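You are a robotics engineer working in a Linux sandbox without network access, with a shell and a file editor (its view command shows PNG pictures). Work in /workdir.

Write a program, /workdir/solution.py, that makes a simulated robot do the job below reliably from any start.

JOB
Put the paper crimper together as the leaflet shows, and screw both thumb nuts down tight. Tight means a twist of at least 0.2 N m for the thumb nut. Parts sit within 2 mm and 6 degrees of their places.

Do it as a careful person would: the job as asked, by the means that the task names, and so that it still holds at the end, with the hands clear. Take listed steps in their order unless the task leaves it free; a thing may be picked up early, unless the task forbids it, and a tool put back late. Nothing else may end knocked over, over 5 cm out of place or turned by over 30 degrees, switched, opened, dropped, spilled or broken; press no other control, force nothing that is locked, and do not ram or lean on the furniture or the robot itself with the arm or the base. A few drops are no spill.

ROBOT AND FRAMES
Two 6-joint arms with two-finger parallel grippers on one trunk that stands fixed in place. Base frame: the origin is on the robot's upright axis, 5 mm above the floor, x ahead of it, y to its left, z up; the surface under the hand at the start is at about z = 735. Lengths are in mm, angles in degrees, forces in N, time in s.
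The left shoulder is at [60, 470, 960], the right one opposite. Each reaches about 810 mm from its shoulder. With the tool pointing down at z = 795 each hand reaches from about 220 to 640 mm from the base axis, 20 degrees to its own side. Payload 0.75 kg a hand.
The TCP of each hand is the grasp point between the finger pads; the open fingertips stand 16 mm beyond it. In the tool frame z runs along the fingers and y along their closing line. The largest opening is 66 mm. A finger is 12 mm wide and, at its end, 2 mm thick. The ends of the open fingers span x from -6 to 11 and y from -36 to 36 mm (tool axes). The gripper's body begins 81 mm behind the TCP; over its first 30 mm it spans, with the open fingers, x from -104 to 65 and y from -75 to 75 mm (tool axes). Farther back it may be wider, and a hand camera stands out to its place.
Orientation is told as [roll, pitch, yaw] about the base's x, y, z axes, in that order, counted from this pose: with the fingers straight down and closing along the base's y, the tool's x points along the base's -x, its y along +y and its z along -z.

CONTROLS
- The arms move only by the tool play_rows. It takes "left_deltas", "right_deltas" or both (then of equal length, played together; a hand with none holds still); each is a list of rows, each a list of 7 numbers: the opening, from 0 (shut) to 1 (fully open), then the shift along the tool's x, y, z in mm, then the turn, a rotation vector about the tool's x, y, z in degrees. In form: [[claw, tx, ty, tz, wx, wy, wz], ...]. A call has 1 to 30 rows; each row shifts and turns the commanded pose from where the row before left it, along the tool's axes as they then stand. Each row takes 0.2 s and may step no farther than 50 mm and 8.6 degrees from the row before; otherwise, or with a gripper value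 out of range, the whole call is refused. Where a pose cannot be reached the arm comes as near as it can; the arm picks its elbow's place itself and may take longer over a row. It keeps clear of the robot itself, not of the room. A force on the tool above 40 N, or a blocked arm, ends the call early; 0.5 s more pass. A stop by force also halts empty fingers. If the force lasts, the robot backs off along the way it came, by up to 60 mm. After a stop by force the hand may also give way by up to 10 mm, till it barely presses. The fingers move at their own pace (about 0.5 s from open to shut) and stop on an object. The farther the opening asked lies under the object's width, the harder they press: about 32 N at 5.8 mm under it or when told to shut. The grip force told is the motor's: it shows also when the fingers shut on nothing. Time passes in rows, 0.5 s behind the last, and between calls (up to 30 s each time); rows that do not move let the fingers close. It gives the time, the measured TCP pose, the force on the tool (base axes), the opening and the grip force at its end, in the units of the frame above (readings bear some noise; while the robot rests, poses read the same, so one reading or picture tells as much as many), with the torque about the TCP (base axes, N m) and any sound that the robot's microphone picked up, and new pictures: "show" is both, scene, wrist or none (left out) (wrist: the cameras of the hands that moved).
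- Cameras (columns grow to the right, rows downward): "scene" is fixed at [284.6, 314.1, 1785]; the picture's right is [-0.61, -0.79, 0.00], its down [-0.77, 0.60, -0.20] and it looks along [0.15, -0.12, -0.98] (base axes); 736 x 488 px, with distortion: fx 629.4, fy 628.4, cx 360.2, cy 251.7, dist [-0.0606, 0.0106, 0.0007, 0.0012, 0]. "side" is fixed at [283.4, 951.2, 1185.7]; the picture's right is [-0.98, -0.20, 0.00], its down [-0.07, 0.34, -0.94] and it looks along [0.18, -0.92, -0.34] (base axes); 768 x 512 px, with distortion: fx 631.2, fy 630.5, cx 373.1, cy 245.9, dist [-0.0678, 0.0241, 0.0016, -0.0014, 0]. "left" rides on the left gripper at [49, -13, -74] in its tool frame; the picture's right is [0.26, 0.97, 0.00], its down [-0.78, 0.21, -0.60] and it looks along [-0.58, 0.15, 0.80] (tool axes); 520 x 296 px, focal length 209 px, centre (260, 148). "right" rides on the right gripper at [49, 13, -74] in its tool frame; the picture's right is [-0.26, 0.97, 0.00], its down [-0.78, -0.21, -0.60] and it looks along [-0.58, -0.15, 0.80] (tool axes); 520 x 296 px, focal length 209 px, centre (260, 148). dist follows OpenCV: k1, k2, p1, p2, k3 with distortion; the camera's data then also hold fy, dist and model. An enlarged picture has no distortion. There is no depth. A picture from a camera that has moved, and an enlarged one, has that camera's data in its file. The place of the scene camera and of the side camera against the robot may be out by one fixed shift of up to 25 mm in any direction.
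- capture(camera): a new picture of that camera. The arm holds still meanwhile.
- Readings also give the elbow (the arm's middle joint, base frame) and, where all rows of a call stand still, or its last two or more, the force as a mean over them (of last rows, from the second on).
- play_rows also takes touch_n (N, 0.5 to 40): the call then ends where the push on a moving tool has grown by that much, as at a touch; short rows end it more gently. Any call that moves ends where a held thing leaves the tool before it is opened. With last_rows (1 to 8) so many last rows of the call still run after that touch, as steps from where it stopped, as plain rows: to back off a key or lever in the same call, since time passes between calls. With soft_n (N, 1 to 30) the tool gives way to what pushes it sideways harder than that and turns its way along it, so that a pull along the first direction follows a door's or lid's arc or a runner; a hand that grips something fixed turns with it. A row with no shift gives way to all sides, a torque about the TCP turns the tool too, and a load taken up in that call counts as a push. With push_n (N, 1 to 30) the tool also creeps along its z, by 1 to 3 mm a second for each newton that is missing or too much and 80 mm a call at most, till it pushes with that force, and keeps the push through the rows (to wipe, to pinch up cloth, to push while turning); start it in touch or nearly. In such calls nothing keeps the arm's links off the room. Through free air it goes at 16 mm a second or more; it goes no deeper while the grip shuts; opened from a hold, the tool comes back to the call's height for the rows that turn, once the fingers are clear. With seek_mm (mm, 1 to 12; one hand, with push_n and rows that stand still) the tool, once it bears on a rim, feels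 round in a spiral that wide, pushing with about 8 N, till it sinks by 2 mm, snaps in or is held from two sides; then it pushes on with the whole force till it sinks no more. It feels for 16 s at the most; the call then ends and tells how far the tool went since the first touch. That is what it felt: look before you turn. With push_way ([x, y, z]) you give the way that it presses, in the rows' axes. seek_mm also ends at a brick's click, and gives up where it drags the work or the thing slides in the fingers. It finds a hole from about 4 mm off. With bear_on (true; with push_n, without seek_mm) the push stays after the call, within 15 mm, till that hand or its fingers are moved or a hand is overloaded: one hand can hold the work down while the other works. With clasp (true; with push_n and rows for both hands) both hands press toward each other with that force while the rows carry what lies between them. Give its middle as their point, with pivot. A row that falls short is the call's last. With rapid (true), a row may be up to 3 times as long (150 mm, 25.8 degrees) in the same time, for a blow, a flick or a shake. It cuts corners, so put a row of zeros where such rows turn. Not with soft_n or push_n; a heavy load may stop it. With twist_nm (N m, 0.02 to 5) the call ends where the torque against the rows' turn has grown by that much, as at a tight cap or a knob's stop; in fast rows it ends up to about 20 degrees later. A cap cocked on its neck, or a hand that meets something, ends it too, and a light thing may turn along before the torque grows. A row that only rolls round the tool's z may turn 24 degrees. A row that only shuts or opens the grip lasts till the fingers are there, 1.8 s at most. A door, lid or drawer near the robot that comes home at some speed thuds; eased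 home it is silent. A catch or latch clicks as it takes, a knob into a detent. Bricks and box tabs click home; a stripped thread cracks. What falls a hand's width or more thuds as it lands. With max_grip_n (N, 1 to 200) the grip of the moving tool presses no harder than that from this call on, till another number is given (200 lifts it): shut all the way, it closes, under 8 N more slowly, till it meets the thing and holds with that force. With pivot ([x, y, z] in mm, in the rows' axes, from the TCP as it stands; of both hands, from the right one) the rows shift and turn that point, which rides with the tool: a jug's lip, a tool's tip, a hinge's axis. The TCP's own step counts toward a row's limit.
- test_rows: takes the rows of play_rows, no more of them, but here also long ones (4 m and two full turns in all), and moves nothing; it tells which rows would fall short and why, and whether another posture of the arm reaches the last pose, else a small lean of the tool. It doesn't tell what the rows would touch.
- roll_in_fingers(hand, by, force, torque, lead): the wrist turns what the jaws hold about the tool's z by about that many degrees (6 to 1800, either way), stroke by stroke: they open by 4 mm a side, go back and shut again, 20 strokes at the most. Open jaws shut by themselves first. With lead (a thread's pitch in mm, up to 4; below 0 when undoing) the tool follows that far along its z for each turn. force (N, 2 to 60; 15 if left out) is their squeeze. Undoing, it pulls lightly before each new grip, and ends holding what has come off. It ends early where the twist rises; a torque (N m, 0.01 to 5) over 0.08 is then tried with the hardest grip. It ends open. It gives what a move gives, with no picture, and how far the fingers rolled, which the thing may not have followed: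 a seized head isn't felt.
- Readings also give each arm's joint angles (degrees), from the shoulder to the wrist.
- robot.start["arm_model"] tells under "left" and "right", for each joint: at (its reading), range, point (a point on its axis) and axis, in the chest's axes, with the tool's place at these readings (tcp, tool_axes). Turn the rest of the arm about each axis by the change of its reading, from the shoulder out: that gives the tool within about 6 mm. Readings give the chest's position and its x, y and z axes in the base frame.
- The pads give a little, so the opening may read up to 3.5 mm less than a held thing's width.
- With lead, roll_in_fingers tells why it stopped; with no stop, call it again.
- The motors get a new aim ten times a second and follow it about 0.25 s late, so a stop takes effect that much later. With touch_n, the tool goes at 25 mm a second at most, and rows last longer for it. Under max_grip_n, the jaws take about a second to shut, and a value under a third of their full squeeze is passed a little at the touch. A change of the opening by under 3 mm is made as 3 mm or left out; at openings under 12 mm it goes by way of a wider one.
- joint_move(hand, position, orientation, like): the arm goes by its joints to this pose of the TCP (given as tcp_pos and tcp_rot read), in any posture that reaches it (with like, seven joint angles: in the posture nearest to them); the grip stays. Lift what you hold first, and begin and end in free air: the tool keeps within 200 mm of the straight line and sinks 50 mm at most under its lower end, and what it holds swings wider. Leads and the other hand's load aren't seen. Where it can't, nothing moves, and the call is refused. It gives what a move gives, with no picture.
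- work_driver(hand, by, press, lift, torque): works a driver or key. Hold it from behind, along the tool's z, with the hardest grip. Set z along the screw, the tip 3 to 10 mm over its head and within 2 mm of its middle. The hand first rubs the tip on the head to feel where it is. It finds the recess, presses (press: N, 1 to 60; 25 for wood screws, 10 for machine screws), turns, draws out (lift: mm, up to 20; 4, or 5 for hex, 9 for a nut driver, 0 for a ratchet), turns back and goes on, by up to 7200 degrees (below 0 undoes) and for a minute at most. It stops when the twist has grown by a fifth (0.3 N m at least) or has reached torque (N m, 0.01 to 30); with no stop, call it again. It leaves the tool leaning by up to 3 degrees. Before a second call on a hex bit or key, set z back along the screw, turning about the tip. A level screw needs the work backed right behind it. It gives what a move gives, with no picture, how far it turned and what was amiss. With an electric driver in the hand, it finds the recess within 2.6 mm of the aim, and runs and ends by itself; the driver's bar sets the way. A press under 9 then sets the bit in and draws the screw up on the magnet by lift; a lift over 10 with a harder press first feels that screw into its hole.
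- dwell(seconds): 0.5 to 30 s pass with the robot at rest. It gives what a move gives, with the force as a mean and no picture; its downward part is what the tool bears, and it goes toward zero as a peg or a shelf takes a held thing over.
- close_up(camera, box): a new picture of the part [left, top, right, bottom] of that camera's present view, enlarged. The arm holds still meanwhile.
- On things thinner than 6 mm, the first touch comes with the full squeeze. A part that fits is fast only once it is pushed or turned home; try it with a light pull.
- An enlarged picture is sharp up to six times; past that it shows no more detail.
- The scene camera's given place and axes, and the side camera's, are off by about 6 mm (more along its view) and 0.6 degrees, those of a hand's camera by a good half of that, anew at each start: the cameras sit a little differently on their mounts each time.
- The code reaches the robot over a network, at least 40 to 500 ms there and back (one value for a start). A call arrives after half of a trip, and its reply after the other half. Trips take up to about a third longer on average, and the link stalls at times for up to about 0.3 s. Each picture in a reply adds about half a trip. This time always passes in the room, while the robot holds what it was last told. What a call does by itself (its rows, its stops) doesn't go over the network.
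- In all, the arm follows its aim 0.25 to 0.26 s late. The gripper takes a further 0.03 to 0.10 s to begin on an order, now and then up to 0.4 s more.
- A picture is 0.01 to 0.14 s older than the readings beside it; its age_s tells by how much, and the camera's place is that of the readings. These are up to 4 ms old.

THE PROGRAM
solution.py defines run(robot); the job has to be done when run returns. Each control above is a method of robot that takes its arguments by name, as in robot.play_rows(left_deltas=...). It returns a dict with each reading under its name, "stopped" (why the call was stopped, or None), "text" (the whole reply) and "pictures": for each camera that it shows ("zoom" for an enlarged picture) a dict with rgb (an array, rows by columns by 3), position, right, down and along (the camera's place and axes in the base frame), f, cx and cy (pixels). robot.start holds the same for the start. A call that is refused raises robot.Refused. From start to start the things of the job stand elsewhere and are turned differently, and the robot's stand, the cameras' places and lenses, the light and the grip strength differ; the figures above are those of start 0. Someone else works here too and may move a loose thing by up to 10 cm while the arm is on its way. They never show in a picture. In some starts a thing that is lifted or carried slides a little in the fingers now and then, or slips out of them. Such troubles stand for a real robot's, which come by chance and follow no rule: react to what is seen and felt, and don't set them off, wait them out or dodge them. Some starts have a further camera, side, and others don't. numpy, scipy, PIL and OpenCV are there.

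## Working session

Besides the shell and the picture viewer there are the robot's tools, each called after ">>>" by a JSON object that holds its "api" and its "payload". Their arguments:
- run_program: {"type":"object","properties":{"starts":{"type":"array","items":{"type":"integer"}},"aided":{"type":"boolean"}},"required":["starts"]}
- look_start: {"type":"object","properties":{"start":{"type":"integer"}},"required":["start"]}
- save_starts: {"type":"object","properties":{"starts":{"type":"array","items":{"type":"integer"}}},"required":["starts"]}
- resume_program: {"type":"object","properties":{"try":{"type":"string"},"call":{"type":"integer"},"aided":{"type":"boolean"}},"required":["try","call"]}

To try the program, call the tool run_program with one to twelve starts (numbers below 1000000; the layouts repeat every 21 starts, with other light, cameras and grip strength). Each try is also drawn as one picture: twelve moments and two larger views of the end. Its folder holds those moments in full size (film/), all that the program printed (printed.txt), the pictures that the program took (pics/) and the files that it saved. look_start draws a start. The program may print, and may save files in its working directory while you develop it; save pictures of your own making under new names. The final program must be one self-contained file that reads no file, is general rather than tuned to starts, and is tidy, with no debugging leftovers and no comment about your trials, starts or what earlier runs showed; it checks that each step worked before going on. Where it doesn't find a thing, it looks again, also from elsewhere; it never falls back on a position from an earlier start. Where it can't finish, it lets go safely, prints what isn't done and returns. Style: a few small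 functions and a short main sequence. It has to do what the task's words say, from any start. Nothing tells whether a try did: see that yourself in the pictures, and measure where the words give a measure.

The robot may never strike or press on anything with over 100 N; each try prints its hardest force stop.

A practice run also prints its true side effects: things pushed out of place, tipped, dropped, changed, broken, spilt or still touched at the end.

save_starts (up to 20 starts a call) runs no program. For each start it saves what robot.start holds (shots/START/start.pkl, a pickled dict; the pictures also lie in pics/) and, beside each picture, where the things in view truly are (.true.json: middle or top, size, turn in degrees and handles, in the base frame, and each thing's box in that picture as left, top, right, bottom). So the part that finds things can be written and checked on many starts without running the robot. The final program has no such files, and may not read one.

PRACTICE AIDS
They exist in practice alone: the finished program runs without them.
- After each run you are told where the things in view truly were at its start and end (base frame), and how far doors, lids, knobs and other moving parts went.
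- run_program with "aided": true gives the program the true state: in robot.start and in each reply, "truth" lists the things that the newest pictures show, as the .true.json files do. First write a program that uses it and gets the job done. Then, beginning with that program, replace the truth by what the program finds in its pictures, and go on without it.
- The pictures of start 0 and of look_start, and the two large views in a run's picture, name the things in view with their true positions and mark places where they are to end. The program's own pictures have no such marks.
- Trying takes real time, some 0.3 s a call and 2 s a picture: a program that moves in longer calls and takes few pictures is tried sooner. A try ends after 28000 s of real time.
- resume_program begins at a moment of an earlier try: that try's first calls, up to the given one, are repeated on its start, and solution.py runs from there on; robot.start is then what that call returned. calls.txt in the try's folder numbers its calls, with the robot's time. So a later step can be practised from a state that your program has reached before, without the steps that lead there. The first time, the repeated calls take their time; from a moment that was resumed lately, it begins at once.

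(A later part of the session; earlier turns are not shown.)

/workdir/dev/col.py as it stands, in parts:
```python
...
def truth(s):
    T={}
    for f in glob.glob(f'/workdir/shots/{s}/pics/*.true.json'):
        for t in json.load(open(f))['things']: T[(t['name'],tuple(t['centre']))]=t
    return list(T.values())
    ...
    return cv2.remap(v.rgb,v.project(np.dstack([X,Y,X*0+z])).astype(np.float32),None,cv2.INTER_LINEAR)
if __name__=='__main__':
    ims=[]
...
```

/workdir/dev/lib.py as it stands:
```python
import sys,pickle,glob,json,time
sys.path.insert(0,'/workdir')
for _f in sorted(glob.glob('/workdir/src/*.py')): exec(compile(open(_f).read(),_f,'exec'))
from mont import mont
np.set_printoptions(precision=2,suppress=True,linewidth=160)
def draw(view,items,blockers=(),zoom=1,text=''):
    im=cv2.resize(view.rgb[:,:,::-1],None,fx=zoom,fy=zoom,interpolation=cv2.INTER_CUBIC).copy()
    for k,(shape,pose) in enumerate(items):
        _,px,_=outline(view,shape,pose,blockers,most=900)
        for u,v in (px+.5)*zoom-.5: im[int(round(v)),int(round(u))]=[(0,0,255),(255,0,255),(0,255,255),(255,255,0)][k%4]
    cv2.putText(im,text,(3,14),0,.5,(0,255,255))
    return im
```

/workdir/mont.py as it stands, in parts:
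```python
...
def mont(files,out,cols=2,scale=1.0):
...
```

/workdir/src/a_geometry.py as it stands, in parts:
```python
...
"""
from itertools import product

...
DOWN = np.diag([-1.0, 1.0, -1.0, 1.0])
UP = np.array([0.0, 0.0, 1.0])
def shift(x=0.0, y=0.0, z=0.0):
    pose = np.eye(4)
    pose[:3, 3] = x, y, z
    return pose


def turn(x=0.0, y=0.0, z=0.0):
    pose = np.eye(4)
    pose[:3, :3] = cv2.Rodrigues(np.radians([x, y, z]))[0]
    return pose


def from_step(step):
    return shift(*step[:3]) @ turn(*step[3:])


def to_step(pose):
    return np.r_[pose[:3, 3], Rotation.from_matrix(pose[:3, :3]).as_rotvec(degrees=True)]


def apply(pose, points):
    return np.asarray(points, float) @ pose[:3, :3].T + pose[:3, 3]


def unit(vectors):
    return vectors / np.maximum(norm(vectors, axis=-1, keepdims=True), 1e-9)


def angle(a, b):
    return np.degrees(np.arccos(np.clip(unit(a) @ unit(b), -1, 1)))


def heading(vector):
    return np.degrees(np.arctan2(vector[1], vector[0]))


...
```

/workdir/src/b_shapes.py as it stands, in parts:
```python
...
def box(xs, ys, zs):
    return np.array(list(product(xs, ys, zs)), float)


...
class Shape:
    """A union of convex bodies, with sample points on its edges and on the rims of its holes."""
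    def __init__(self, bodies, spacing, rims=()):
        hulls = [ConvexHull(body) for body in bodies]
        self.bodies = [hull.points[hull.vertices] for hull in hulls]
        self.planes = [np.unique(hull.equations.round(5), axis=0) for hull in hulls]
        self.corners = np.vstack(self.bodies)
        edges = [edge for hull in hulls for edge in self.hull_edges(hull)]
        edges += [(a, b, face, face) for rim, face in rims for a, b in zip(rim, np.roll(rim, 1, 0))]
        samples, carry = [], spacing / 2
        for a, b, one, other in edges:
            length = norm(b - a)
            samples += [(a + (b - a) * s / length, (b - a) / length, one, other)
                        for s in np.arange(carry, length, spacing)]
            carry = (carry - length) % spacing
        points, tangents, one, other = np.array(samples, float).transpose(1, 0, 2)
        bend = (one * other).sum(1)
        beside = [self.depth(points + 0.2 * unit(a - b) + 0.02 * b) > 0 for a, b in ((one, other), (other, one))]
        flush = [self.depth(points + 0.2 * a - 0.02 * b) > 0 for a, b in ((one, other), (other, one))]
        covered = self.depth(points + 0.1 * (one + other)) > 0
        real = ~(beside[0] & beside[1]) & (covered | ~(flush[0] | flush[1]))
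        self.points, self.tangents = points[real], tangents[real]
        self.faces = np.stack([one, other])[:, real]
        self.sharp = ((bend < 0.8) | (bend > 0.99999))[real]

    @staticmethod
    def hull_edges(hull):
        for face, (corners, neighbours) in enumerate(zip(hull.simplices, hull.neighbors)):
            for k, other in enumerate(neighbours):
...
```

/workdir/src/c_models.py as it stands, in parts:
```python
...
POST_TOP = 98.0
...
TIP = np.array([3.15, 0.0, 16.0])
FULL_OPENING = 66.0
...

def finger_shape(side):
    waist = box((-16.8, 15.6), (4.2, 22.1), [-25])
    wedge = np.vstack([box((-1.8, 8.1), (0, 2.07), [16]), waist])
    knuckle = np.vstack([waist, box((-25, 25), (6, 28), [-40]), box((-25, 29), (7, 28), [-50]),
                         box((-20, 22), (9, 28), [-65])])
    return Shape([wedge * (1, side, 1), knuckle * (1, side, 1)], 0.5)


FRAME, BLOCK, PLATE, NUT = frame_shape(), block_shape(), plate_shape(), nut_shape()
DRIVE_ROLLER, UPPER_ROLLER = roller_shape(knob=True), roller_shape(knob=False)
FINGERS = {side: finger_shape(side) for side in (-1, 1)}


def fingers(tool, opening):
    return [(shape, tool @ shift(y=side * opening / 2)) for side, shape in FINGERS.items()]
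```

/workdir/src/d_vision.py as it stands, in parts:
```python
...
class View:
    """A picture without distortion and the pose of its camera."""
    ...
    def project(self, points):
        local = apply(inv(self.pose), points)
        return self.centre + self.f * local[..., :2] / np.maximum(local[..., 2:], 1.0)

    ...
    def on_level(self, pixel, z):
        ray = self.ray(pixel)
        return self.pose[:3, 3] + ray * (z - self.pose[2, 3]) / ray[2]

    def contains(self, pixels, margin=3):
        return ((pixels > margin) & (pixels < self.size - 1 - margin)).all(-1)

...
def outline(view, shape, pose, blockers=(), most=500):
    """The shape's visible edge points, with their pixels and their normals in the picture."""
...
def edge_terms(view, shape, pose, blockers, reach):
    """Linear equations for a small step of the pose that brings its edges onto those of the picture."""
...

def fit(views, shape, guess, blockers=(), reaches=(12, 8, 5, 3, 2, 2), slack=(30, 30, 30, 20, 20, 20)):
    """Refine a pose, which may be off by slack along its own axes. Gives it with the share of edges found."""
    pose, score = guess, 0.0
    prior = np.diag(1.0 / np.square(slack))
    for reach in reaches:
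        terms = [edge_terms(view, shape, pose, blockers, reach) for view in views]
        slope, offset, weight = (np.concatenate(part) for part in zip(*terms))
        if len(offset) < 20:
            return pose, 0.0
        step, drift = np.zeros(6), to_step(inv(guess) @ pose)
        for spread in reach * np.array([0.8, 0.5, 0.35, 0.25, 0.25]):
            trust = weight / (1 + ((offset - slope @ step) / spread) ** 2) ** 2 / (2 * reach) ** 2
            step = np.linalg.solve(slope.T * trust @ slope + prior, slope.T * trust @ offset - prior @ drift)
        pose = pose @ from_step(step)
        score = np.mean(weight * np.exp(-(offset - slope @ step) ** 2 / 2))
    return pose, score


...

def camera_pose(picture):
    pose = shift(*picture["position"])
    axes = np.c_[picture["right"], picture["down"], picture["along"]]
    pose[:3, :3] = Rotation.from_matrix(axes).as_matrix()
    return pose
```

View /workdir/v/a.png

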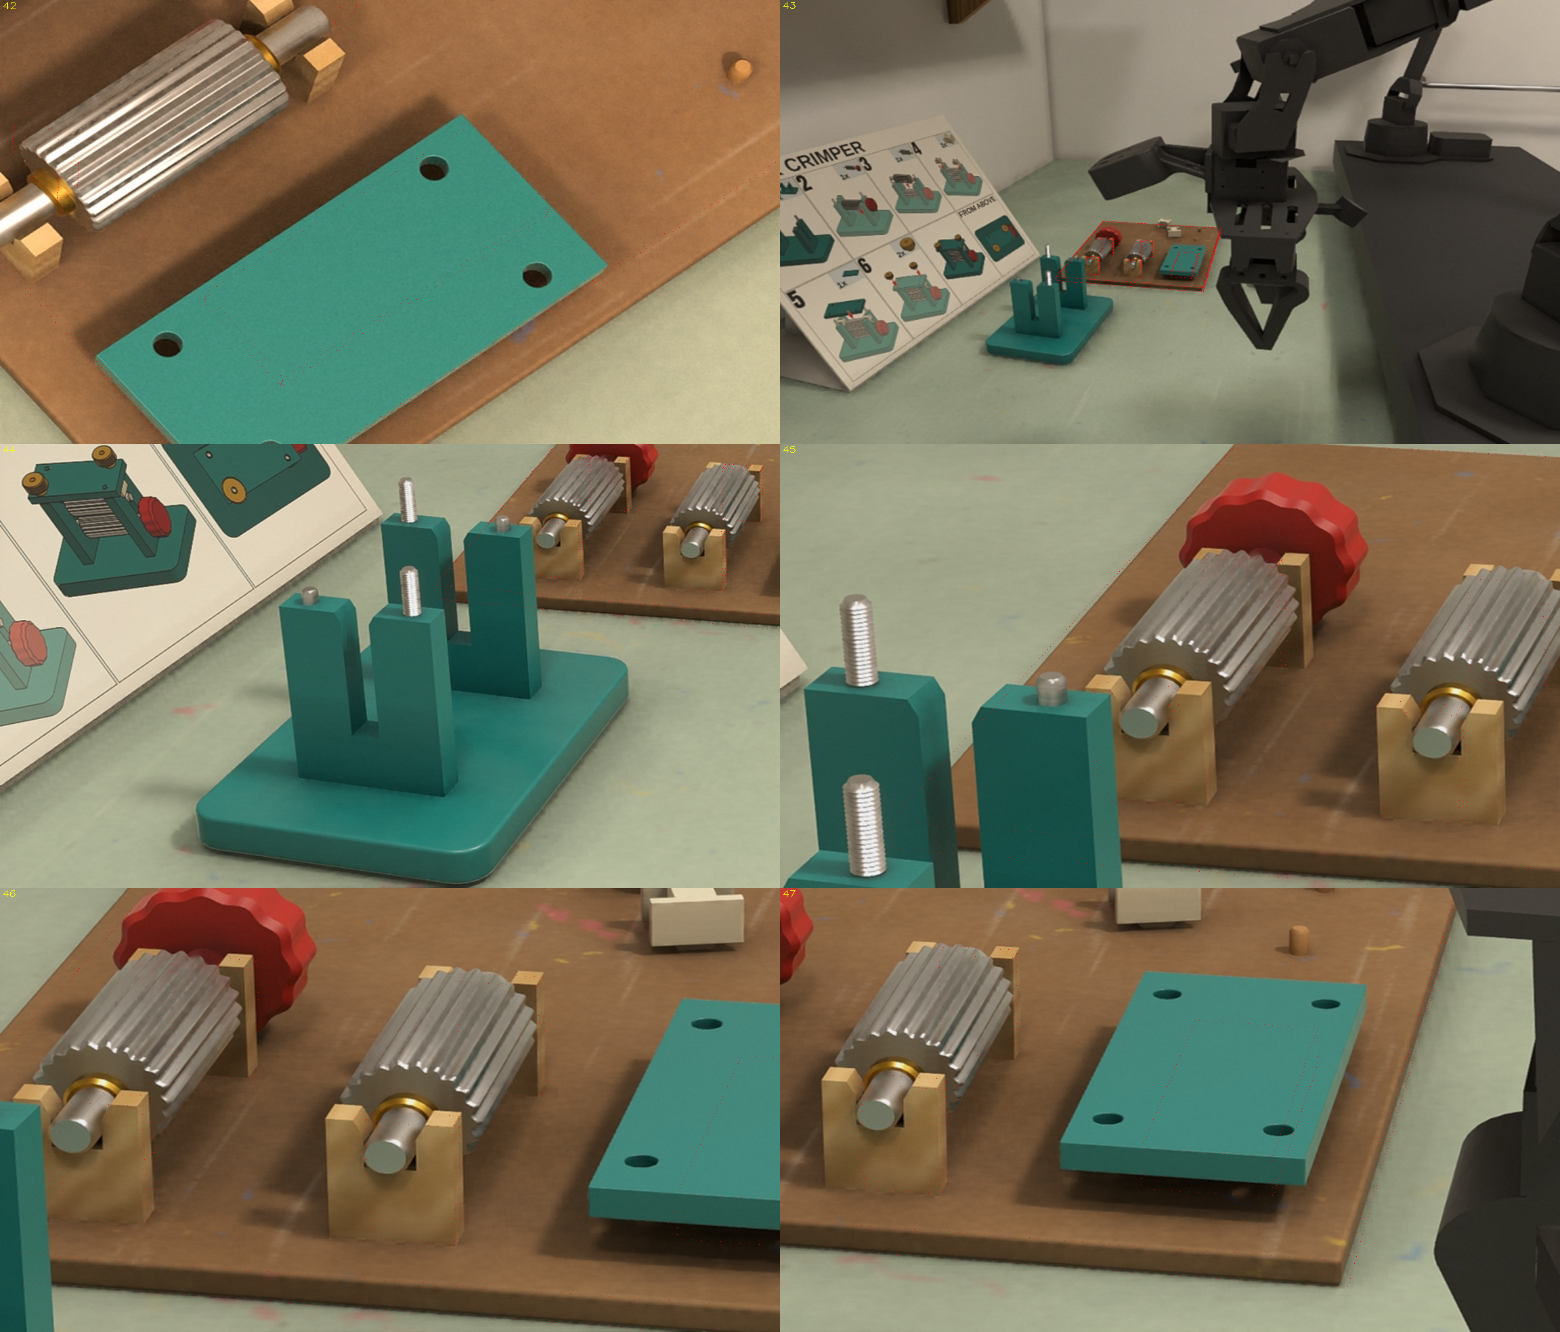

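```bash
cd /workdir && cp -r src src_old && python - <<'E'
s=open('src/a_geometry.py').read()
s=s.replace("from itertools import product","from dataclasses import dataclass\nfrom itertools import product")
s+='''

def between(start, end, share):
    return start @ from_step(share * to_step(inv(start) @ end))


class Trouble(Exception):
    """A step did not work."""
'''
open('src/a_geometry.py','w').write(s)

s=open('src/b_shapes.py').read()
s=s.replace('''        self.sharp = ((bend < 0.8) | (bend > 0.99999))[real]
''','''        self.sharp = ((bend < 0.8) | (bend > 0.99999))[real]
        probes = np.vstack([self.corners, self.points])
        self.probes = probes[np.unique((probes / (6 * spacing)).round(), axis=0, return_index=True)[1]]
        self.bounds = self.corners.min(0), self.corners.max(0)
''')
s+='''

def gap(these, those, far=15.0):
    """About the least distance between two lists of (shape, pose), or far."""
    least = far
    for pair in product(these, those):
        for (shape, pose), (other, other_pose) in (pair, pair[::-1]):
            probes = apply(inv(pose) @ other_pose, other.probes)
            near = ((probes > shape.bounds[0] - least) & (probes < shape.bounds[1] + least)).all(1)
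            if near.any():
                least = min(least, -shape.depth(probes[near]).max())
    return least


def lowest(shape, pose):
    return apply(pose, shape.corners)[:, 2].min()


def standing(shape, pose, level):
    return shift(z=level - lowest(shape, pose)) @ pose
'''
open('src/b_shapes.py','w').write(s)

s=open('src/c_models.py').read()
s=s.replace('''def finger_shape(side):''','''def board_shape():
    cradles = [box((x - 4, x + 4), (y - 15, y + 15), (8, 39)) for x, y in product((-110, -30), (59, -6))]
    return Shape([box((-135, 135), (-110, 110), (0, 8)), box((-104, -24), (-89, -59), (8, 20))] + cradles, 1.5)


def finger_shape(side):''')
s=s.replace('''FINGERS = {side: finger_shape(side) for side in (-1, 1)}
''','''BOARD = board_shape()
LEAFLET = Shape([np.vstack([box((-210, 210), (0, 193), [0]), box((-210, 210), [193], [265])])], 3.0)
PEDESTAL = Shape([box((-100, 195), (-700, 700), (600, 840))], 8.0)
FINGERS = {side: finger_shape(side) for side in (-1, 1)}
HAND_BODY = Shape([box((-32, 32), (-77, 77), (-115, -62)), box((-36, 36), (-46, 46), (-235, -115)),
                   box((-112, -32), (-30, 30), (-140, -75)), box((32, 70), (-30, 30), (-100, -64))], 1.5)
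''')
open('src/c_models.py','w').write(s)

s=open('src/d_vision.py').read()
a=s.index("def fit(");b=s.index("def camera_pose")
s=s[:a]+'''def fit(view, shape, guess, blockers=(), reaches=(12, 8, 5, 3, 2, 2), slack=(10, 10)):
    """Refine a pose that may be off by slack (mm, degrees). Gives it with the share of its edges found."""
    pose, score = guess, 0.0
    prior = np.diag(1.0 / np.repeat(slack, 3) ** 2)
    for reach in reaches:
        slope, offset, weight = edge_terms(view, shape, pose, blockers, reach)
        if len(offset) < 20:
            return guess, 0.0
        step, drift = np.zeros(6), to_step(inv(guess) @ pose)
        for spread in reach * np.array([0.8, 0.5, 0.35, 0.25, 0.25]):
            trust = weight / (1 + ((offset - slope @ step) / spread) ** 2) ** 2 / (2 * reach) ** 2
            step = np.linalg.solve(slope.T * trust @ slope + prior, slope.T * trust @ offset - prior @ drift)
        pose = pose @ from_step(step)
        score = np.mean(weight * np.exp(-(offset - slope @ step) ** 2 / 2))
    return pose, score


def slide(view, shape, pose, span, blockers=(), level=True):
    """Shift a pose by span mm at most, on its level or across the view, to where its edges match best."""
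    points, pixels, normals = outline(view, shape, pose, blockers, most=120)
    if len(points) < 8:
        return pose, 0.0
    axes = np.eye(3)[:2] if level else view.pose[:3, :2].T
    rates = np.stack([view.project(apply(pose, points) + axis) - pixels for axis in axes], axis=1)
    scale = norm(rates, axis=2).mean(0).max()
    line = np.linspace(-span, span, 2 * int(min(span * scale / 2.5, 20)) + 3)
    moves = np.array(list(product(line, line)))
    contrast = view.contrast(pixels[:, None] + moves @ rates, normals, 1.6 if span * scale < 60 else 3.0)
    match = (contrast / (contrast + 0.08)).mean(0)
    return shift(*moves[match.argmax()] @ axes) @ pose, match.max()


def best(scored, count=1):
    return sorted(scored, key=lambda item: -item[1])[:count]


def match(view, shape, guesses, span, blockers=(), slack=(10, 10)):
    """The best fit from several rough poses."""
    rough = best((slide(view, shape, guess, span, blockers) for guess in guesses), 3 + len(guesses) // 12)
    return best(fit(view, shape, pose, blockers, (16, 12, 8, 5, 3, 2, 2), slack) for pose, _ in rough)[0]


class Camera:
    """A fixed camera, or one that rides on an arm."""

    def __init__(self, robot, name, arm=None):
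        self.robot, self.name, self.arm, self.plain = robot, name, arm, robot.start["pictures"][name]
        pose = shift(*self.plain["position"])
        axes = np.c_[self.plain["right"], self.plain["down"], self.plain["along"]]
        pose[:3, :3] = Rotation.from_matrix(axes).as_matrix()
        self.mount = inv(arm.tool) @ pose if arm else pose

    def look(self, points, margin=0.0):
        """An enlarged picture of the points, with margin mm around them."""
        pose = self.arm.tool @ self.mount if self.arm else self.mount
        whole = View(self.plain, pose)
        pixels = whole.project(np.reshape(points, (-1, 1, 3)) + box(*[(-margin, margin)] * 2, [0]) @ pose[:3, :3].T)
        low, high = (np.clip(edge(pixels, axis=(0, 1)), 0, whole.size) for edge in (np.min, np.max))
        size = whole.size * max(*(high - low) / whole.size, 1 / 6)
        corner = np.clip((low + high - size) / 2, 0, whole.size - size)
        reply = self.robot.close_up(camera=self.name, box=np.r_[corner, corner + size].round().astype(int).tolist())
        return View(reply["pictures"]["zoom"], pose)
'''
open('src/d_vision.py','w').write(s)
E
cat > src/e_arm.py <<'E'
# ---------------------------------------------------------------- the arms

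UPPER_ARM, FOREARM, HAND = np.array([59.6, 0.0, 300.0]), 300.0, 199.7
JOINT_RANGE = np.array([(-170, 170), (-60, 68), (32, 165), (-120, 120), (11, 120), (-165, 165)])


class Arm:
    """One arm. Its poses are true ones: the measured errors of its joints are taken out of the readings."""

    def __init__(self, robot, name):
        model = robot.start["arm_model"][name]
        self.robot, self.name, self.side = robot, name, model["axis"][0][2]
        self.shoulder = np.add(robot.start["chest position"], model["point"][1])
        self.errors, self.trim, self.claw = np.zeros(8), np.zeros(6), 1.0
        self.note(robot.start)
        self.command = self.joints
        self.camera = Camera(robot, name, self)
        self.load, self.hold = None, None

    def note(self, reply):
        pose = shift(*reply[self.name + "_tcp_pos"])
        pose[:3, :3] = Rotation.from_euler("xyz", reply[self.name + "_tcp_rot"], degrees=True).as_matrix()
        self.joints = self.solve(pose @ DOWN)
        self.opening = reply[self.name + "_width"]
        return reply

    def chain(self, q):
        return (shift(*self.shoulder) @ turn(z=q[0]) @ turn(y=q[1]) @ shift(*UPPER_ARM) @ turn(y=q[2])
                @ shift(z=FOREARM) @ turn(z=q[3]) @ turn(y=q[4]) @ turn(z=q[5]) @ shift(z=HAND))

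    def wrist(self, pose):
        """Where the wrist is, from the shoulder."""
        return pose[:3, 3] - HAND * pose[:3, 2] - self.shoulder

    def solve(self, pose):
        wrist = self.wrist(pose)
        upper, reach, crook = norm(UPPER_ARM), norm(wrist), angle(UPPER_ARM, UP)
        bend, lift = np.degrees(np.arccos(np.clip(
            [(reach ** 2 - upper ** 2 - FOREARM ** 2) / (2 * upper * FOREARM),
             (reach ** 2 + upper ** 2 - FOREARM ** 2) / (2 * upper * reach)], -1, 1)))
        q = [heading(wrist), angle(wrist, UP) - lift - crook, bend + crook]
        rest = (turn(z=q[0]) @ turn(y=q[1] + q[2]))[:3, :3].T @ pose[:3, :3]
        return np.array(q + [heading(rest[:, 2]), angle(rest[:, 2], UP), heading(rest[2] * (-1, 1, 0))])

    def pose_at(self, q):
        return self.chain(q + self.errors[:6]) @ turn(*self.errors[6:])

    def joints_for(self, pose):
        return self.solve(pose @ turn(*-self.errors[6:])) - self.errors[:6]

    @property
    def tool(self):
        return self.pose_at(self.joints)

    def reaches(self, pose):
        if norm(self.wrist(pose)) > norm(UPPER_ARM) + FOREARM:
            return False
        q = self.joints_for(pose)
        return (q > JOINT_RANGE[:, 0]).all() and (q < JOINT_RANGE[:, 1]).all()

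    def lag(self, q, sense):
        """How far weight and friction leave the joints from their command as they turn one way, or stand."""
        out = norm(self.wrist(self.chain(q))[:2])
        sag = np.array([0.02, 0.0038 * out - 0.4, 0.45, 0.03, 0.05, 0.0])
        return sag + self.trim - sense * np.array([0.13, 0.0013 * out + 0.5, 0.5, 0.16, 0.25, 0.15])

    def guess_command(self):
        """After a call that shifted the command by itself."""
        self.command = self.joints - self.lag(self.joints, 0)

    def play(self, commands, **options):
        """Step the command through joint angles."""
        for first in range(0, len(commands), 30):
            poses = [self.chain(q) for q in [self.command] + commands[first:first + 30]]
            rows = [[self.claw, *to_step(inv(a) @ b).round(6).tolist()] for a, b in zip(poses, poses[1:])]
            reply = self.note(self.robot.play_rows(**{self.name + "_deltas": rows}, **options))
            self.command = commands[first + len(rows) - 1]
            if reply["stopped"] or "out of reach" in reply["text"]:
                self.guess_command()
                raise Trouble(f"the {self.name} arm stopped: {reply['stopped'] or 'out of reach'}")

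    def line(self, *goals, pace=14.0):
        """Move straight from pose to pose, by about pace mm a row, each joint led by its lag."""
        path = [self.joints]
        for start, goal in zip((self.tool, *goals), goals):
            step = to_step(inv(start) @ goal)
            shares = np.linspace(0, np.pi / 2, int(max(norm(step[:3]) / pace, norm(step[3:]) / 4)) + 4)[1:]
            path += [self.joints_for(between(start, goal, share)) for share in np.sin(shares)]
        senses = np.clip(np.diff(path, axis=0) / 0.02, -1, 1)
        commands = [q - self.lag(q, sense) for q, sense in zip(path, [0.7 * senses[0], *senses])]
        self.play(commands + commands[-1:])

    def come_again(self, goal):
        """Small steps stick in the joints, so back off and come down afresh, learning from the miss."""
        self.line(shift(z=6) @ goal, goal)
        self.trim = np.clip(self.trim + 0.4 * (self.joints - self.joints_for(goal)), -1, 1)

    def jump(self, goal):
        """Go through free air by the joints; this also sets the command afresh."""
        q = self.joints_for(goal)
        pose = self.chain(q) @ DOWN
        like = np.insert(q * (self.side, 1, 1, self.side, 1, self.side), 2, 0)
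        self.note(self.robot.joint_move(
            hand=self.name, position=pose[:3, 3].tolist(), like=like.tolist(),
            orientation=Rotation.from_matrix(pose[:3, :3]).as_euler("xyz", degrees=True).tolist()))
        self.command, self.trim = q, np.zeros(6)
        if norm(to_step(inv(goal) @ self.tool)) > 45:
            self.guess_command()
            raise Trouble(f"the {self.name} arm stopped on its way")

    def grip(self, opening):
        self.claw = float(np.clip(opening / FULL_OPENING, 0, 1))
        self.play([self.command] * 4)
E
cat > src/f_kinds.py <<'E'
# ---------------------------------------------------------------- how things look, lie and are held

@dataclass(eq=False)
class Grip:
    hold: np.ndarray        # the part's pose in the tool
    width: float
    cost: float
    final: bool             # good enough to put the part in its place with


@dataclass(eq=False)
class Kind:
    name: str
    shape: Shape
    tint: tuple             # least and most of log(red / green) and log(blue / green), against the bench
    patch: tuple            # length, width and height above the table of what shows that tint from above
    rests: list             # the ways it may lie, from the middle of that patch
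    grips: list = ()
    twins: list = ()        # turns that leave it fit for its place
    entry: float = 0.0      # its height above its place where it may first catch on the frame


def holding(attitude, lean, depth, point=(0, 0, 0), x=TIP[0]):
    """The hold with a point of the part depth mm behind the fingertips, the tool leaning about its closing line."""
    return shift(x, 0, TIP[2] - depth) @ turn(y=lean) @ DOWN @ attitude @ inv(shift(*point))


def roller_grips(middle):
    return [Grip(holding(turn(z=end) @ turn(x=spin), lean, 7, (middle, 0, 0), 1), 29, 0, lean == 0 and end == 0)
            for end, spin, lean in product((0, 180), range(-40, 41, 5), range(-45, 46, 5))]


def block_grips():
    grips = []
    for yaw, lean, depth in product(range(0, 360, 15), range(-180, 180, 5), (0, 2)):
        askew = abs(yaw % 180 - 90)
        width = np.ptp(apply(turn(z=yaw), BLOCK.corners)[:, 1])
        if askew == 0 or depth and abs(lean) < 70:
            grips.append(Grip(holding(turn(z=yaw), lean, depth, (0, 0, 2.5)), width,
                              4 * (askew > 0) + min(askew, 90 - askew) / 15 + (depth == 0), askew == 0 and abs(lean) <= 20))
    return grips + [Grip(holding(turn(x=side), lean, 2), 16, 2, False)
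                    for side, lean in product((-90, 90), range(-180, 180, 5))]


def plate_grips():
    return [Grip(holding(turn(z=end), lean, depth), 54, (6 - depth) / 2, -30 <= lean <= -20)
            for end, lean, depth in product((0, 180), range(-45, 46, 5), (6, 3, 0))]


def nut_grips():
    return [Grip(holding(turn(z=yaw), lean, 3 if lean else 5.5, (0, 0, 3), TIP[0] if lean else 1), 25.6, 0, lean == 0)
            for yaw, lean in product(range(0, 360, 15), range(-180, 180, 5))]


def spun(attitudes, step, end=360):
    return [turn(z=yaw) @ attitude for attitude in attitudes for yaw in range(0, end, step)]


LEVEL, TEAL = np.eye(4), (-3, -0.2, -0.3, 0.5)
ROLLS = [turn(x=spin) for spin in range(-20, 21, 5)]
A_LEAFLET = Kind("leaflet", LEAFLET, (), (), [])
A_FRAME = Kind("frame", FRAME, TEAL, (160, 110, 25), [LEVEL])
A_BOARD = Kind("parts board", BOARD, (0.19, 0.6, -0.37, -0.08), (270, 220, 8), spun([LEVEL], 180))
A_DRIVE_ROLLER = Kind("drive roller", DRIVE_ROLLER, (0.7, 4, -0.6, 0.6), (18, 40, 35), spun([shift(x=-62.6)], 10),
                      roller_grips(5), ROLLS, POST_TOP - 47 + 6)
AN_UPPER_ROLLER = Kind("upper roller", UPPER_ROLLER, (0.05, 0.3, -0.03, 0.3), (60, 29, 32), [LEVEL],
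                       roller_grips(0), spun(ROLLS, 180), POST_TOP - 77 + 6)
A_PLATE = Kind("top plate", PLATE, TEAL, (110, 54, 25), [LEVEL], plate_grips(), spun([LEVEL], 180), 20)
A_BLOCK = Kind("bearing block", BLOCK, (0.05, 0.19, -0.075, 0.05), (20, 20, 16),
               spun([LEVEL, turn(x=180)], 20, 180) + spun([turn(x=90), turn(y=90), turn(x=28), turn(y=28)], 20),
               block_grips(), spun([LEVEL], 180), 16)
A_NUT = Kind("thumb nut", NUT, (0.1, 0.75, -3, -0.38), (22, 22, 16),
             [LEVEL, turn(y=180)] + spun([turn(y=25), turn(y=54), turn(y=90), turn(y=155)], 24),
             nut_grips(), spun([LEVEL], 15), 12)
E
cat > src/g_cell.py <<'E'
# ---------------------------------------------------------------- what stands where

BENCH = np.dstack(np.meshgrid(np.arange(190.0, 780, 2), np.arange(-480.0, 540, 2), indexing="ij"))
LOOSE = [A_DRIVE_ROLLER, AN_UPPER_ROLLER, A_PLATE, A_NUT, A_NUT, A_BLOCK, A_BLOCK]
SEEN = 0.4


@dataclass(eq=False)
class Thing:
    kind: Kind
    pose: np.ndarray = None
    seat: np.ndarray = None     # its pose in the frame, once it is put in


class Cell:
    """The robot and what is known about the things before it."""

    def __init__(self, robot):
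        self.robot, self.table, self.scene = robot, 735.0, Camera(robot, "scene")
        self.arms = self.left, self.right = Arm(robot, "left"), Arm(robot, "right")
        self.things = [Thing(kind) for kind in [A_LEAFLET, A_FRAME, A_BOARD] + LOOSE]
        self.leaflet, self.frame, self.board = self.things[:3]

    def loose(self, kind):
        return [thing for thing in self.things if thing.kind is kind and thing.seat is None]

    def solids(self, *but):
        return [(thing.kind.shape, thing.pose if thing.seat is None else self.frame.pose @ thing.seat)
                for thing in self.things if thing.pose is not None and thing not in but]

    def blockers(self, arm, thing):
        """What may hide a thing from a hand's camera."""
        near = [(shape, pose) for shape, pose in self.solids(thing, arm.load, self.leaflet)
                if norm((pose - arm.tool)[:2, 3]) < 220]
        held = [(arm.load.kind.shape, arm.tool @ arm.hold)] if arm.load not in (None, thing) else []
        return fingers(arm.tool, arm.opening) + held + near

    def ground(self, points, *but):
        """The height of the first of some falling points that meets something, or of the table."""
        met = np.max([shape.depth(apply(inv(pose), points)) for shape, pose in self.solids(*but)]
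                     + [self.table - points[:, 2]], axis=0) > -0.5
        return max(points[met.argmax(), 2], self.table) if met.any() else self.table


def tints(view, level):
    """The bench as from straight above: log(red / green) and log(blue / green) against its own colour."""
    pixels = view.project(np.insert(BENCH, 2, level, axis=2))
    colours = np.log(cv2.remap(view.rgb, pixels.astype(np.float32), None, cv2.INTER_LINEAR) + 8.0)
    seen = colours[view.contains(pixels)]
    colours -= np.median(seen[seen[:, 1] >= np.median(seen[:, 1])], axis=0)
    return (colours[..., ::2] - colours[..., 1:2]) * (colours.max(2, keepdims=True) > -1.6)


def patches(view, kind, table):
    """Poses of the patches of a kind's colour and size, likeliest first."""
    length, width, height = kind.patch
    tint = tints(view, table + height)
    mask = ((tint > kind.tint[::2]) & (tint < kind.tint[1::2])).all(2).astype(np.float32)
    reach = int(np.hypot(length, width) / 4) + 7
    across = 2 * np.dstack(np.mgrid[-reach:reach + 1, -reach:reach + 1])
    yaws, answers = range(-180, 0, 6 if length != width else 180), []
    for yaw in yaws:
        outside = (abs(across @ turn(z=yaw)[:2, :2]) - (length / 2, width / 2)).max(2)
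        inner, rim = outside <= 0, (outside > 2) & (outside < 12)
        answers.append(cv2.filter2D(mask, -1, inner / inner.sum() - rim / rim.sum()))
    answer, turns = np.max(answers, axis=0), np.argmax(answers, axis=0)
    for _ in range(6):
        at = np.unravel_index(answer.argmax(), answer.shape)
        if answer[at] < 0.2:
            return
        yield shift(*BENCH[at], table + height) @ turn(z=yaws[turns[at]])
        answer[norm(BENCH - BENCH[at], axis=2) < 0.9 * width] = 0


def recognise(cell, camera, view, kind, patch):
    """Look closely at a patch. Gives the pose of a thing of that kind there, and its score."""
    pixel = view.project(patch[:3, 3])
    ray = np.array([view.on_level(pixel, cell.table + z) for z in range(130, -1, -2)])
    level = cell.table if kind in (A_FRAME, A_BOARD) else cell.ground(ray, cell.leaflet)
    guesses = [standing(kind.shape, patch @ rest, level) for rest in kind.rests]
    guesses = [shift(*(view.on_level(pixel, max(guess[2, 3], patch[2, 3])) - patch[:3, 3])[:2]) @ guess for guess in guesses]
    close = camera.look([apply(guess, box(*zip(*kind.shape.bounds))) for guess in guesses], 15)
    return match(close, kind.shape, guesses, 5 + kind.patch[0] / 10, slack=(10, 8))


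def search(cell, camera):
    """Look over the bench for the things whose places are not known."""
    view = camera.look(np.insert(BENCH[::20, ::20], 2, cell.table, axis=2), 100)
    if cell.leaflet.pose is None:
        guesses = [shift(BENCH.max() - 100, y, cell.table) @ turn(z=yaw) for y in (0, 160, 320) for yaw in range(-108, -70, 3)]
        cell.leaflet.pose = match(view, LEAFLET, guesses, 90, slack=(10, 1))[0]
    for kind in dict.fromkeys(thing.kind for thing in cell.things if thing.pose is None):
        taken = [pose[:3, 3] for shape, pose in cell.solids(cell.board, cell.leaflet) if shape is kind.shape]
        spots = [patch for patch in patches(view, kind, cell.table)
                 if LEAFLET.depth(apply(inv(cell.leaflet.pose), patch[:3, 3] - kind.patch[2] * UP + 5 * UP)) < 0
                 and all(norm((view.on_level(view.project(point), patch[2, 3]) - patch[:3, 3])) > 15 for point in taken)]
        for pose, score in best([recognise(cell, camera, view, kind, patch) for patch in spots], 6):
            missing = [thing for thing in cell.loose(kind) if thing.pose is None]
            if missing and score > SEEN and gap([(kind.shape, pose)], cell.solids(cell.board, cell.leaflet)) > -5:
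                missing[0].pose = pose
E
cat > src/h_travel.py <<'E'
# ---------------------------------------------------------------- getting about

WRIST_HEIGHT, WRIST_REACH = 385.0, 555.0


def above(cell, arm, pose):
    """The pose lifted to where the hand clears everything in any attitude."""
    wrist = arm.wrist(pose)
    inward = wrist[:2] * min(WRIST_REACH / norm(wrist[:2]) - 1, 0)
    return shift(*inward, max(cell.table + WRIST_HEIGHT - arm.shoulder[2] - wrist[2], 0)) @ pose


def rise(cell, arm):
    high = above(cell, arm, arm.tool)
    if high[2, 3] - arm.tool[2, 3] > 25:
        arm.line(high, pace=20)


def park(cell, arm):
    place = above(cell, arm, shift(*arm.shoulder + (240, -70 * arm.side, 0)) @ DOWN)
    if norm((place - arm.tool)[:3, 3]) > 40:
        rise(cell, arm)
        arm.jump(place)


def travel(cell, arm, goal):
    park(cell, cell.right if arm is cell.left else cell.left)
    rise(cell, arm)
    arm.jump(above(cell, arm, goal))
    arm.line(goal, pace=20)


def hand(tool, opening):
    return fingers(tool, opening) + [(HAND_BODY, tool)]


def clearance(cell, solids, *but):
    """How far some solids are from the table, the robot's pedestal and the things."""
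    return min(gap(solids, cell.solids(*but) + [(PEDESTAL, LEVEL)]), *(lowest(*solid) - cell.table for solid in solids))


def viewpoints(cell, arm, point, distance):
    """Poses of the open hand from which its camera sees a point between the fingers, the most upright first."""
    sight = arm.camera.mount[:3, 3] + distance * unit(TIP - arm.camera.mount[:3, 3])
    toward = shift(*point) @ turn(z=heading(point - arm.shoulder))
    for lean, roll, yaw in product((0, -15, 15, -30, -45), (0, 15, -15), (0, 30, -30, 60, -60, 90, -90)):
        tool = toward @ turn(roll, lean) @ turn(z=yaw) @ DOWN @ inv(shift(*sight))
        if arm.reaches(tool) and arm.reaches(above(cell, arm, tool)) and clearance(cell, hand(tool, FULL_OPENING)) > 14:
            yield tool


def sight(cell, arm, thing, guesses, span, view=None):
    """Measure a thing's pose with a hand's camera."""
    shape = thing.kind.shape
    view = view or arm.camera.look(apply(guesses[0], shape.corners), span + 4)
    pose, score = match(view, shape, guesses, span, cell.blockers(arm, thing))
    if score < SEEN:
        raise Trouble(f"the {thing.kind.name} is not where it was expected")
    return pose


# ---------------------------------------------------------------- measuring the robot's own errors

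def calibrate_camera(arm):
    """Find how the hand's camera sits from the dark outline of the open fingers."""
    tips = Shape([shape.bodies[0] + pose[:3, 3] for shape, pose in fingers(LEVEL, arm.opening)], 0.5)
    tips.sharp[:] = False
    view = arm.camera.look(apply(arm.tool, box([0], (-45, 45), (0, 16))), 8)
    grey = view.rgb.mean(2)
    dark, light = np.percentile(grey, (2, 70))
    view.rgb = np.dstack([255 * np.clip((grey - dark) / (light - dark), 0.25, 0.7)] * 3)
    rough, _ = slide(view, tips, arm.tool, 12, level=False)
    pose, score = fit(view, tips, rough, reaches=(30, 20, 12, 8, 5, 3, 2, 2), slack=(6, 0.4))
    if score < 0.6:
        raise Trouble(f"the {arm.name} camera does not make out its fingers")
    arm.camera.mount = inv(pose) @ view.pose


def sightings(cell, arm, thing, count):
    """Measure a thing from unlike postures. Gives the joint readings, each with the thing's pose in the tool."""
    middle = apply(thing.pose, np.mean(thing.kind.shape.bounds, axis=0))
    poses = [tool for distance in (220, 270) for tool in viewpoints(cell, arm, middle, distance)
             if tool[2, 3] > cell.table + 165]
    postures, used, found = [arm.joints_for(tool) * (2, 1, 1, 1, 1, 0.4) for tool in poses], [], []
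    while len(found) < count and len(used) < min(2 * count, len(poses)):
        k = np.argmax([min((norm(q - other) for other in used), default=0) for q in postures])
        used.append(postures[k])
        travel(cell, arm, poses[k])
        view = arm.camera.look(apply(thing.pose, thing.kind.shape.corners), 35)
        guesses = [thing.pose @ turn(z=yaw) for yaw in (0, -4, 4)]
        pose, _ = match(view, thing.kind.shape, guesses, 50, fingers(arm.tool, arm.opening), slack=(30, 10))
        pose, score = fit(view, thing.kind.shape, pose, fingers(arm.tool, arm.opening), slack=(30, 10))
        if score > 0.55:
            found.append((arm, arm.joints, thing, inv(arm.tool) @ pose))
    if len(found) < 2:
        raise Trouble(f"the {arm.name} camera does not make out the {thing.kind.name}")
    return found


def calibrate_arms(cell):
    """Find the joints' errors, the table's height and the scene camera's place from views of two level things."""
    marks = [cell.frame, *cell.loose(A_PLATE)]
    seen = (sightings(cell, cell.right, marks[1], 5) + sightings(cell, cell.left, marks[1], 3)
            + sightings(cell, cell.left, marks[0], 4))
    rough = {mark: shift(*mark.pose[:3, 3]) @ turn(z=heading(mark.pose[:, 0])) for mark in marks}
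    spread = np.r_[np.tile([1, 1, 1, 2.5, 2.5, 1.5, 0.4, 0.4], 2), [100] * 8]

    def adopt(x):
        cell.left.errors, cell.right.errors = x[:8], x[8:16]
        return {mark: rough[mark] @ shift(*move[:3]) @ turn(z=move[3]) for mark, move in zip(marks, x[16:].reshape(2, 4))}

    def misfit(x):
        poses = adopt(x)
        return np.concatenate([to_step(inv(arm.pose_at(q)) @ poses[mark] @ inv(held)) * (1, 1, 1, 5, 5, 5)
                               for arm, q, mark, held in seen] + [x / spread])

    result = least_squares(misfit, np.zeros(24), loss="soft_l1", f_scale=2)
    if np.percentile(abs(result.fun), 90) > 5:
        adopt(np.zeros(24))
        raise Trouble("the views do not agree")
    poses = adopt(result.x)
    cell.table = poses[cell.frame][2, 3]
    eye = cell.scene.mount

    def camera_misfit(x):
        corners = box((-55, 55), (-27, 27), [0])
        given, true = (apply(inv(camera), np.vstack([apply(pose, corners) for pose in marked]))
                       for camera, marked in ((eye, [mark.pose for mark in marks]), (eye @ from_step(x), poses.values())))
        return np.r_[1000 * (unit(given) - unit(true)).ravel(), (given - true)[:, 2] / 15, x / np.repeat([15, 0.6], 3)]

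    cell.scene.mount = eye @ from_step(least_squares(camera_misfit, np.zeros(6)).x)
E
cat > dev/hooks.py <<'E'
# dev-only instrumentation, appended to the built program
import os,pickle,time as _time,sys
np.set_printoptions(precision=1,suppress=True,linewidth=170)
os.makedirs('dbg',exist_ok=True);_N=[0];_CALLS=[0];_TRUTH={};_LOG=open('log.txt','w')
def say(*a): print(f'[{_CALLS[0]}]',*a,file=_LOG,flush=True)
_NAMES={id(v):k for k,v in list(globals().items()) if isinstance(v,Shape)};_NAMES.update({id(v):f'FINGERS[{k}]' for k,v in FINGERS.items()})
def _dump(view,shape,guesses,span,blockers,slack,pose,score):
    _N[0]+=1;name=f'dbg/{_N[0]:03d}_{_NAMES.get(id(shape),"x")}'
    if not hasattr(view,'file'): view.file=name+'.jpg';cv2.imwrite(view.file,view.rgb[:,:,::-1],[1,95])
    pickle.dump(dict(file=view.file,f=view.f,c=view.centre+.5,cam=view.pose,shape=_NAMES.get(id(shape)),guesses=guesses,span=span,slack=slack,blockers=[(_NAMES.get(id(s)),p) for s,p in blockers],pose=pose,score=score,call=_CALLS[0],by=sys._getframe(2).f_code.co_name+'<'+sys._getframe(3).f_code.co_name),open(name+'.pkl','wb'))
_match=match
def match(view,shape,guesses,span,blockers=(),slack=(10,10)):
    r=_match(view,shape,guesses,span,blockers,slack);_dump(view,shape,guesses,span,blockers,slack,*r);return r
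class _Spy:
    def __init__(s,r): s._r=r;s.start=r.start;s.Refused=r.Refused;s._t(r.start)
    def _t(s,rep):
        if rep.get('truth'): _TRUTH['now']=rep['truth']
        if 'left_tcp_pos' in rep: _TRUTH['reply']=rep
    def __getattr__(s,n):
        def f(**k):
            rep=getattr(s._r,n)(**k);_CALLS[0]+=1;s._t(rep)
            if rep.get('stopped') or n=='roll_in_fingers' or 'sound' in rep['text']: say(n,'STOP',rep.get('stopped'),'|',' / '.join(l for l in rep['text'].split('\n') if not l.startswith(('left_','right_','chest','time')))[:500])
            return rep
        return f
def desc(p): return f'{p[:3,3]} yaw {heading(p[:,0]):.1f} tilt {angle(p[:3,2],UP):.1f}'
def versus(thing,pose=None):
    pose=thing.pose if pose is None else pose
    if pose is None: return f'{thing.kind.name}: MISSING'
    c=apply(pose,np.mean(thing.kind.shape.bounds,axis=0));T=[t for t in _TRUTH.get('now',[]) if t['name'].endswith(thing.kind.name)]
    if not T: return f'{thing.kind.name}: {desc(pose)}'
    t=min(T,key=lambda t:norm(c-t['centre']));return f"{thing.kind.name}: {desc(pose)} err {c-t['centre']} true yaw {t['yaw']} tilt {t['tilt']}"
_search=search
def search(cell,camera):
    t=_time.process_time();miss=[x for x in cell.things if x.pose is None];_search(cell,camera);say('search',camera.name,f'{_time.process_time()-t:.1f}s')
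    for x in miss: say('  ',versus(x))
_cal=calibrate_arms
def calibrate_arms(cell):
    m=cell.scene.mount;_cal(cell);say('cal L',cell.left.errors,'R',cell.right.errors,'table',round(cell.table,1),'scene',to_step(inv(m)@cell.scene.mount))
exec(open('/workdir/dev/hooks2.py').read())
_run=run
def run(robot):
    try: _run(_Spy(robot))
    finally: say('cpu',round(_time.process_time(),1))
E
echo > dev/hooks2.py
cat > src/z_main.py <<'E'
def run(robot):
    cell = Cell(robot)
    for arm in cell.arms[::-1]:
        park(cell, arm)
        calibrate_camera(arm)
    search(cell, cell.scene)
    calibrate_arms(cell)
    park(cell, cell.left)
    for thing in cell.things:
        thing.pose = None
    search(cell, cell.scene)
E
cat > build.py <<'E'
import glob,sys
def source():
    return '\n\n\n'.join(open(f).read().strip('\n') for f in sorted(glob.glob('/workdir/src/*.py')))+'\n'
if __name__=='__main__':
    s=source()
    if 'final' not in sys.argv: s+='\n'+open('/workdir/dev/hooks.py').read().replace("exec(open('/workdir/dev/hooks2.py').read())",open('/workdir/dev/hooks2.py').read()+''.join(open(f).read() for f in sys.argv[1:]))
    compile(s,'solution.py','exec');open('/workdir/solution.py','w').write(s)
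E
cat >> dev/lib.py <<'E'
def camera_pose(p):
    pose=shift(*p['position']);pose[:3,:3]=Rotation.from_matrix(np.c_[p['right'],p['down'],p['along']]).as_matrix();return pose
import os
def load(f):
    d=pickle.load(open(f,'rb'));d['view']=View(dict(rgb=cv2.imread(os.path.dirname(f)+'/../'+d['file'])[:,:,::-1].copy(),f=d['f'],cx=d['c'][0],cy=d['c'][1]),d['cam'])
    d['name']=d['shape'];d['shape']=eval(d['shape']);d['blockers']=[(eval(s),p) for s,p in d['blockers']];return d
def card(d,pose=None,text='',w=390):
    pose=d['pose'] if pose is None else pose;v=d['view'];px=v.project(apply(pose,d['shape'].corners));lo,hi=np.clip(px.min(0),0,v.size),np.clip(px.max(0),0,v.size)
    z=float(np.clip(min(w/(hi[0]-lo[0]+40),w*.66/(hi[1]-lo[1]+30)),.3,3));h=int(w*.66)
    im=cv2.warpAffine(v.rgb[:,:,::-1],np.c_[np.eye(2)*z,(w/2,h/2)-z*(lo+hi)/2],(w,h),flags=cv2.INTER_LINEAR)
    for u,y in (outline(v,d['shape'],pose,d['blockers'],most=600)[1]-(lo+hi)/2)*z+(w/2,h/2):
        if 0<=u<w-1 and 0<=y<h-1: im[int(round(y)),int(round(u))]=(255,0,255) if d['name'] in('NUT','DRIVE_ROLLER','BOARD') else (0,0,255)
    cv2.rectangle(im,(0,0),(w,14),0,-1);cv2.putText(im,text,(2,11),0,.4,(0,255,255));return im
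E
cat > dev/show.py <<'E'
# show.py run_dir  [a-b | regex]...   -> v/a.png
from lib import *
import re
fs=[f for D in sorted(glob.glob('/workdir/runs/'+sys.argv[1])) for f in sorted(glob.glob(D+'/dbg/*.pkl'))];ims=[]
for f in fs:
    b=os.path.basename(f)[:-4];n=int(b[:3]);d=pickle.load(open(f,'rb'));t=f"s{f.split('start')[1].split('/')[0]} {b} c{d['call']} {d['score']:.2f} {d['by']}"
    if all((int(a.split('-')[0])<=n<=int(a.split('-')[1])) if re.fullmatch(r'\d+-\d+',a) else re.search(a,t) for a in sys.argv[2:]): ims.append((f,t))
print(len(ims));ims=ims[:40];c=5 if len(ims)>16 else 4 if len(ims)>6 else 3
mont([card(load(f),text=t,w=1500//c) for f,t in ims],'/workdir/v/a.png',c)
E
cat > dev/offline.py <<'E'
from lib import *
from col import truth
class Fake:
    def __init__(s,n):
        s.start=pickle.load(open(f'/workdir/shots/{n}/start.pkl','rb'))
    def close_up(s,camera,box):
        p=s.start['pictures'][camera];H,W=p['rgb'].shape[:2];z=min(W/(box[2]-box[0]),2.5);K=np.array([[p['f'],0,p['cx']-.5],[0,p['fy'],p['cy']-.5],[0,0,1]]);f,cx,cy=p['f']*z,(p['cx']-box[0])*z,(p['cy']-box[1])*z
        m=cv2.initUndistortRectifyMap(K,p['dist'],None,np.array([[f,0,cx-.5],[0,f,cy-.5],[0,0,1]]),(int((box[2]-box[0])*z),int((box[3]-box[1])*z)),cv2.CV_32FC1)
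        return {'pictures':{'zoom':dict(rgb=cv2.remap(p['rgb'],*m,cv2.INTER_CUBIC),f=f,cx=cx,cy=cy)}}
if __name__=='__main__':
  ims=[]
  for n in map(int,sys.argv[1:]):
    t=time.time();c=Cell(Fake(n));search(c,c.scene);v=c.scene.look(np.insert(BENCH[::20,::20],2,735,axis=2),100);T=truth(n);o=''
    for x in c.things:
        if x.pose is None: o+=f' {x.kind.name[:5]} --';continue
        m=apply(x.pose,np.mean(x.kind.shape.bounds,axis=0));o+=f" {x.kind.name[:5]} {min([norm(m-q['centre']) for q in T if q['name'].endswith(x.kind.name)],default=-1):.0f}"
    print(n,f'{time.time()-t:.1f}s',o);ims.append(draw(v,c.solids()))
  mont(ims[:6],'/workdir/v/a.png',2)
E
cd dev && python offline.py 0 1 2 3 4 5 6 7 8 9 10 11 12 13 14 15 16 17 18 19
```

```text
0 4.6s  leafl 31 frame 27 parts 29 drive 25 upper 24 top p 29 thumb 28 thumb -- beari 29 beari 21
1 4.1s  leafl -1 frame 15 parts 19 drive 17 upper 21 top p 23 thumb 36 thumb 21 beari 19 beari 20
2 4.7s  leafl -1 frame 13 parts -- drive 14 upper -- top p 22 thumb 14 thumb 11 beari 13 beari 13
3 4.5s  leafl -1 frame 5 parts -- drive 20 upper 26 top p 27 thumb 8 thumb 16 beari 17 beari 10
4 4.0s  leafl -1 frame 13 parts -- drive 17 upper 21 top p 20 thumb 14 thumb 12 beari 15 beari 8
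5 4.4s  leafl 8 frame -- parts -- drive 11 upper 19 top p 24 thumb 13 thumb 11 beari 13 beari 9
6 3.8s  leafl -1 frame 14 parts -- drive 30 upper 38 top p 190 thumb 23 thumb 21 beari 19 beari 21
7 4.0s  leafl -1 frame 7 parts -- drive 18 upper 23 top p 23 thumb 8 thumb 9 beari 8 beari 490
8 3.9s  leafl -1 frame 12 parts 12 drive -- upper 70 top p 11 thumb 11 thumb 13 beari 11 beari 12
9 4.1s  leafl -1 frame 10 parts 10 drive 11 upper -- top p 10 thumb 12 thumb 10 beari 9 beari 11
10 4.4s  leafl 8 frame 8 parts 10 drive 10 upper 19 top p 11 thumb 15 thumb 15 beari 11 beari 11
11 3.8s  leafl -1 frame 15 parts 14 drive 15 upper -- top p 154 thumb 11 thumb 12 beari 9 beari 12
12 3.5s  leafl -1 frame 10 parts 13 drive 16 upper 24 top p 15 thumb 11 thumb -- beari 11 beari --
13 5.1s  leafl -1 frame 17 parts 19 drive 21 upper 31 top p 26 thumb 22 thumb 26 beari 25 beari 25
14 3.5s  leafl 19 frame 20 parts -- drive -- upper 218 top p 219 thumb 17 thumb 30 beari 25 beari 28
15 4.0s  leafl -1 frame -- parts 23 drive 20 upper 26 top p 24 thumb 23 thumb 25 beari 25 beari 27
16 3.9s  leafl -1 frame 16 parts -- drive -- upper 26 top p 125 thumb 18 thumb 20 beari 19 beari 19
17 3.8s  leafl -1 frame -- parts 28 drive 24 upper 38 top p 27 thumb 32 thumb 28 beari 23 beari 31
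18 4.2s  leafl -1 frame -- parts -- drive 41 upper 73 top p 262 thumb 36 thumb 43 beari 42 beari 42
19 3.9s  leafl -1 frame -- parts 30 drive 31 upper 34 top p 30 thumb 31 thumb 30 beari 26 beari 28
```

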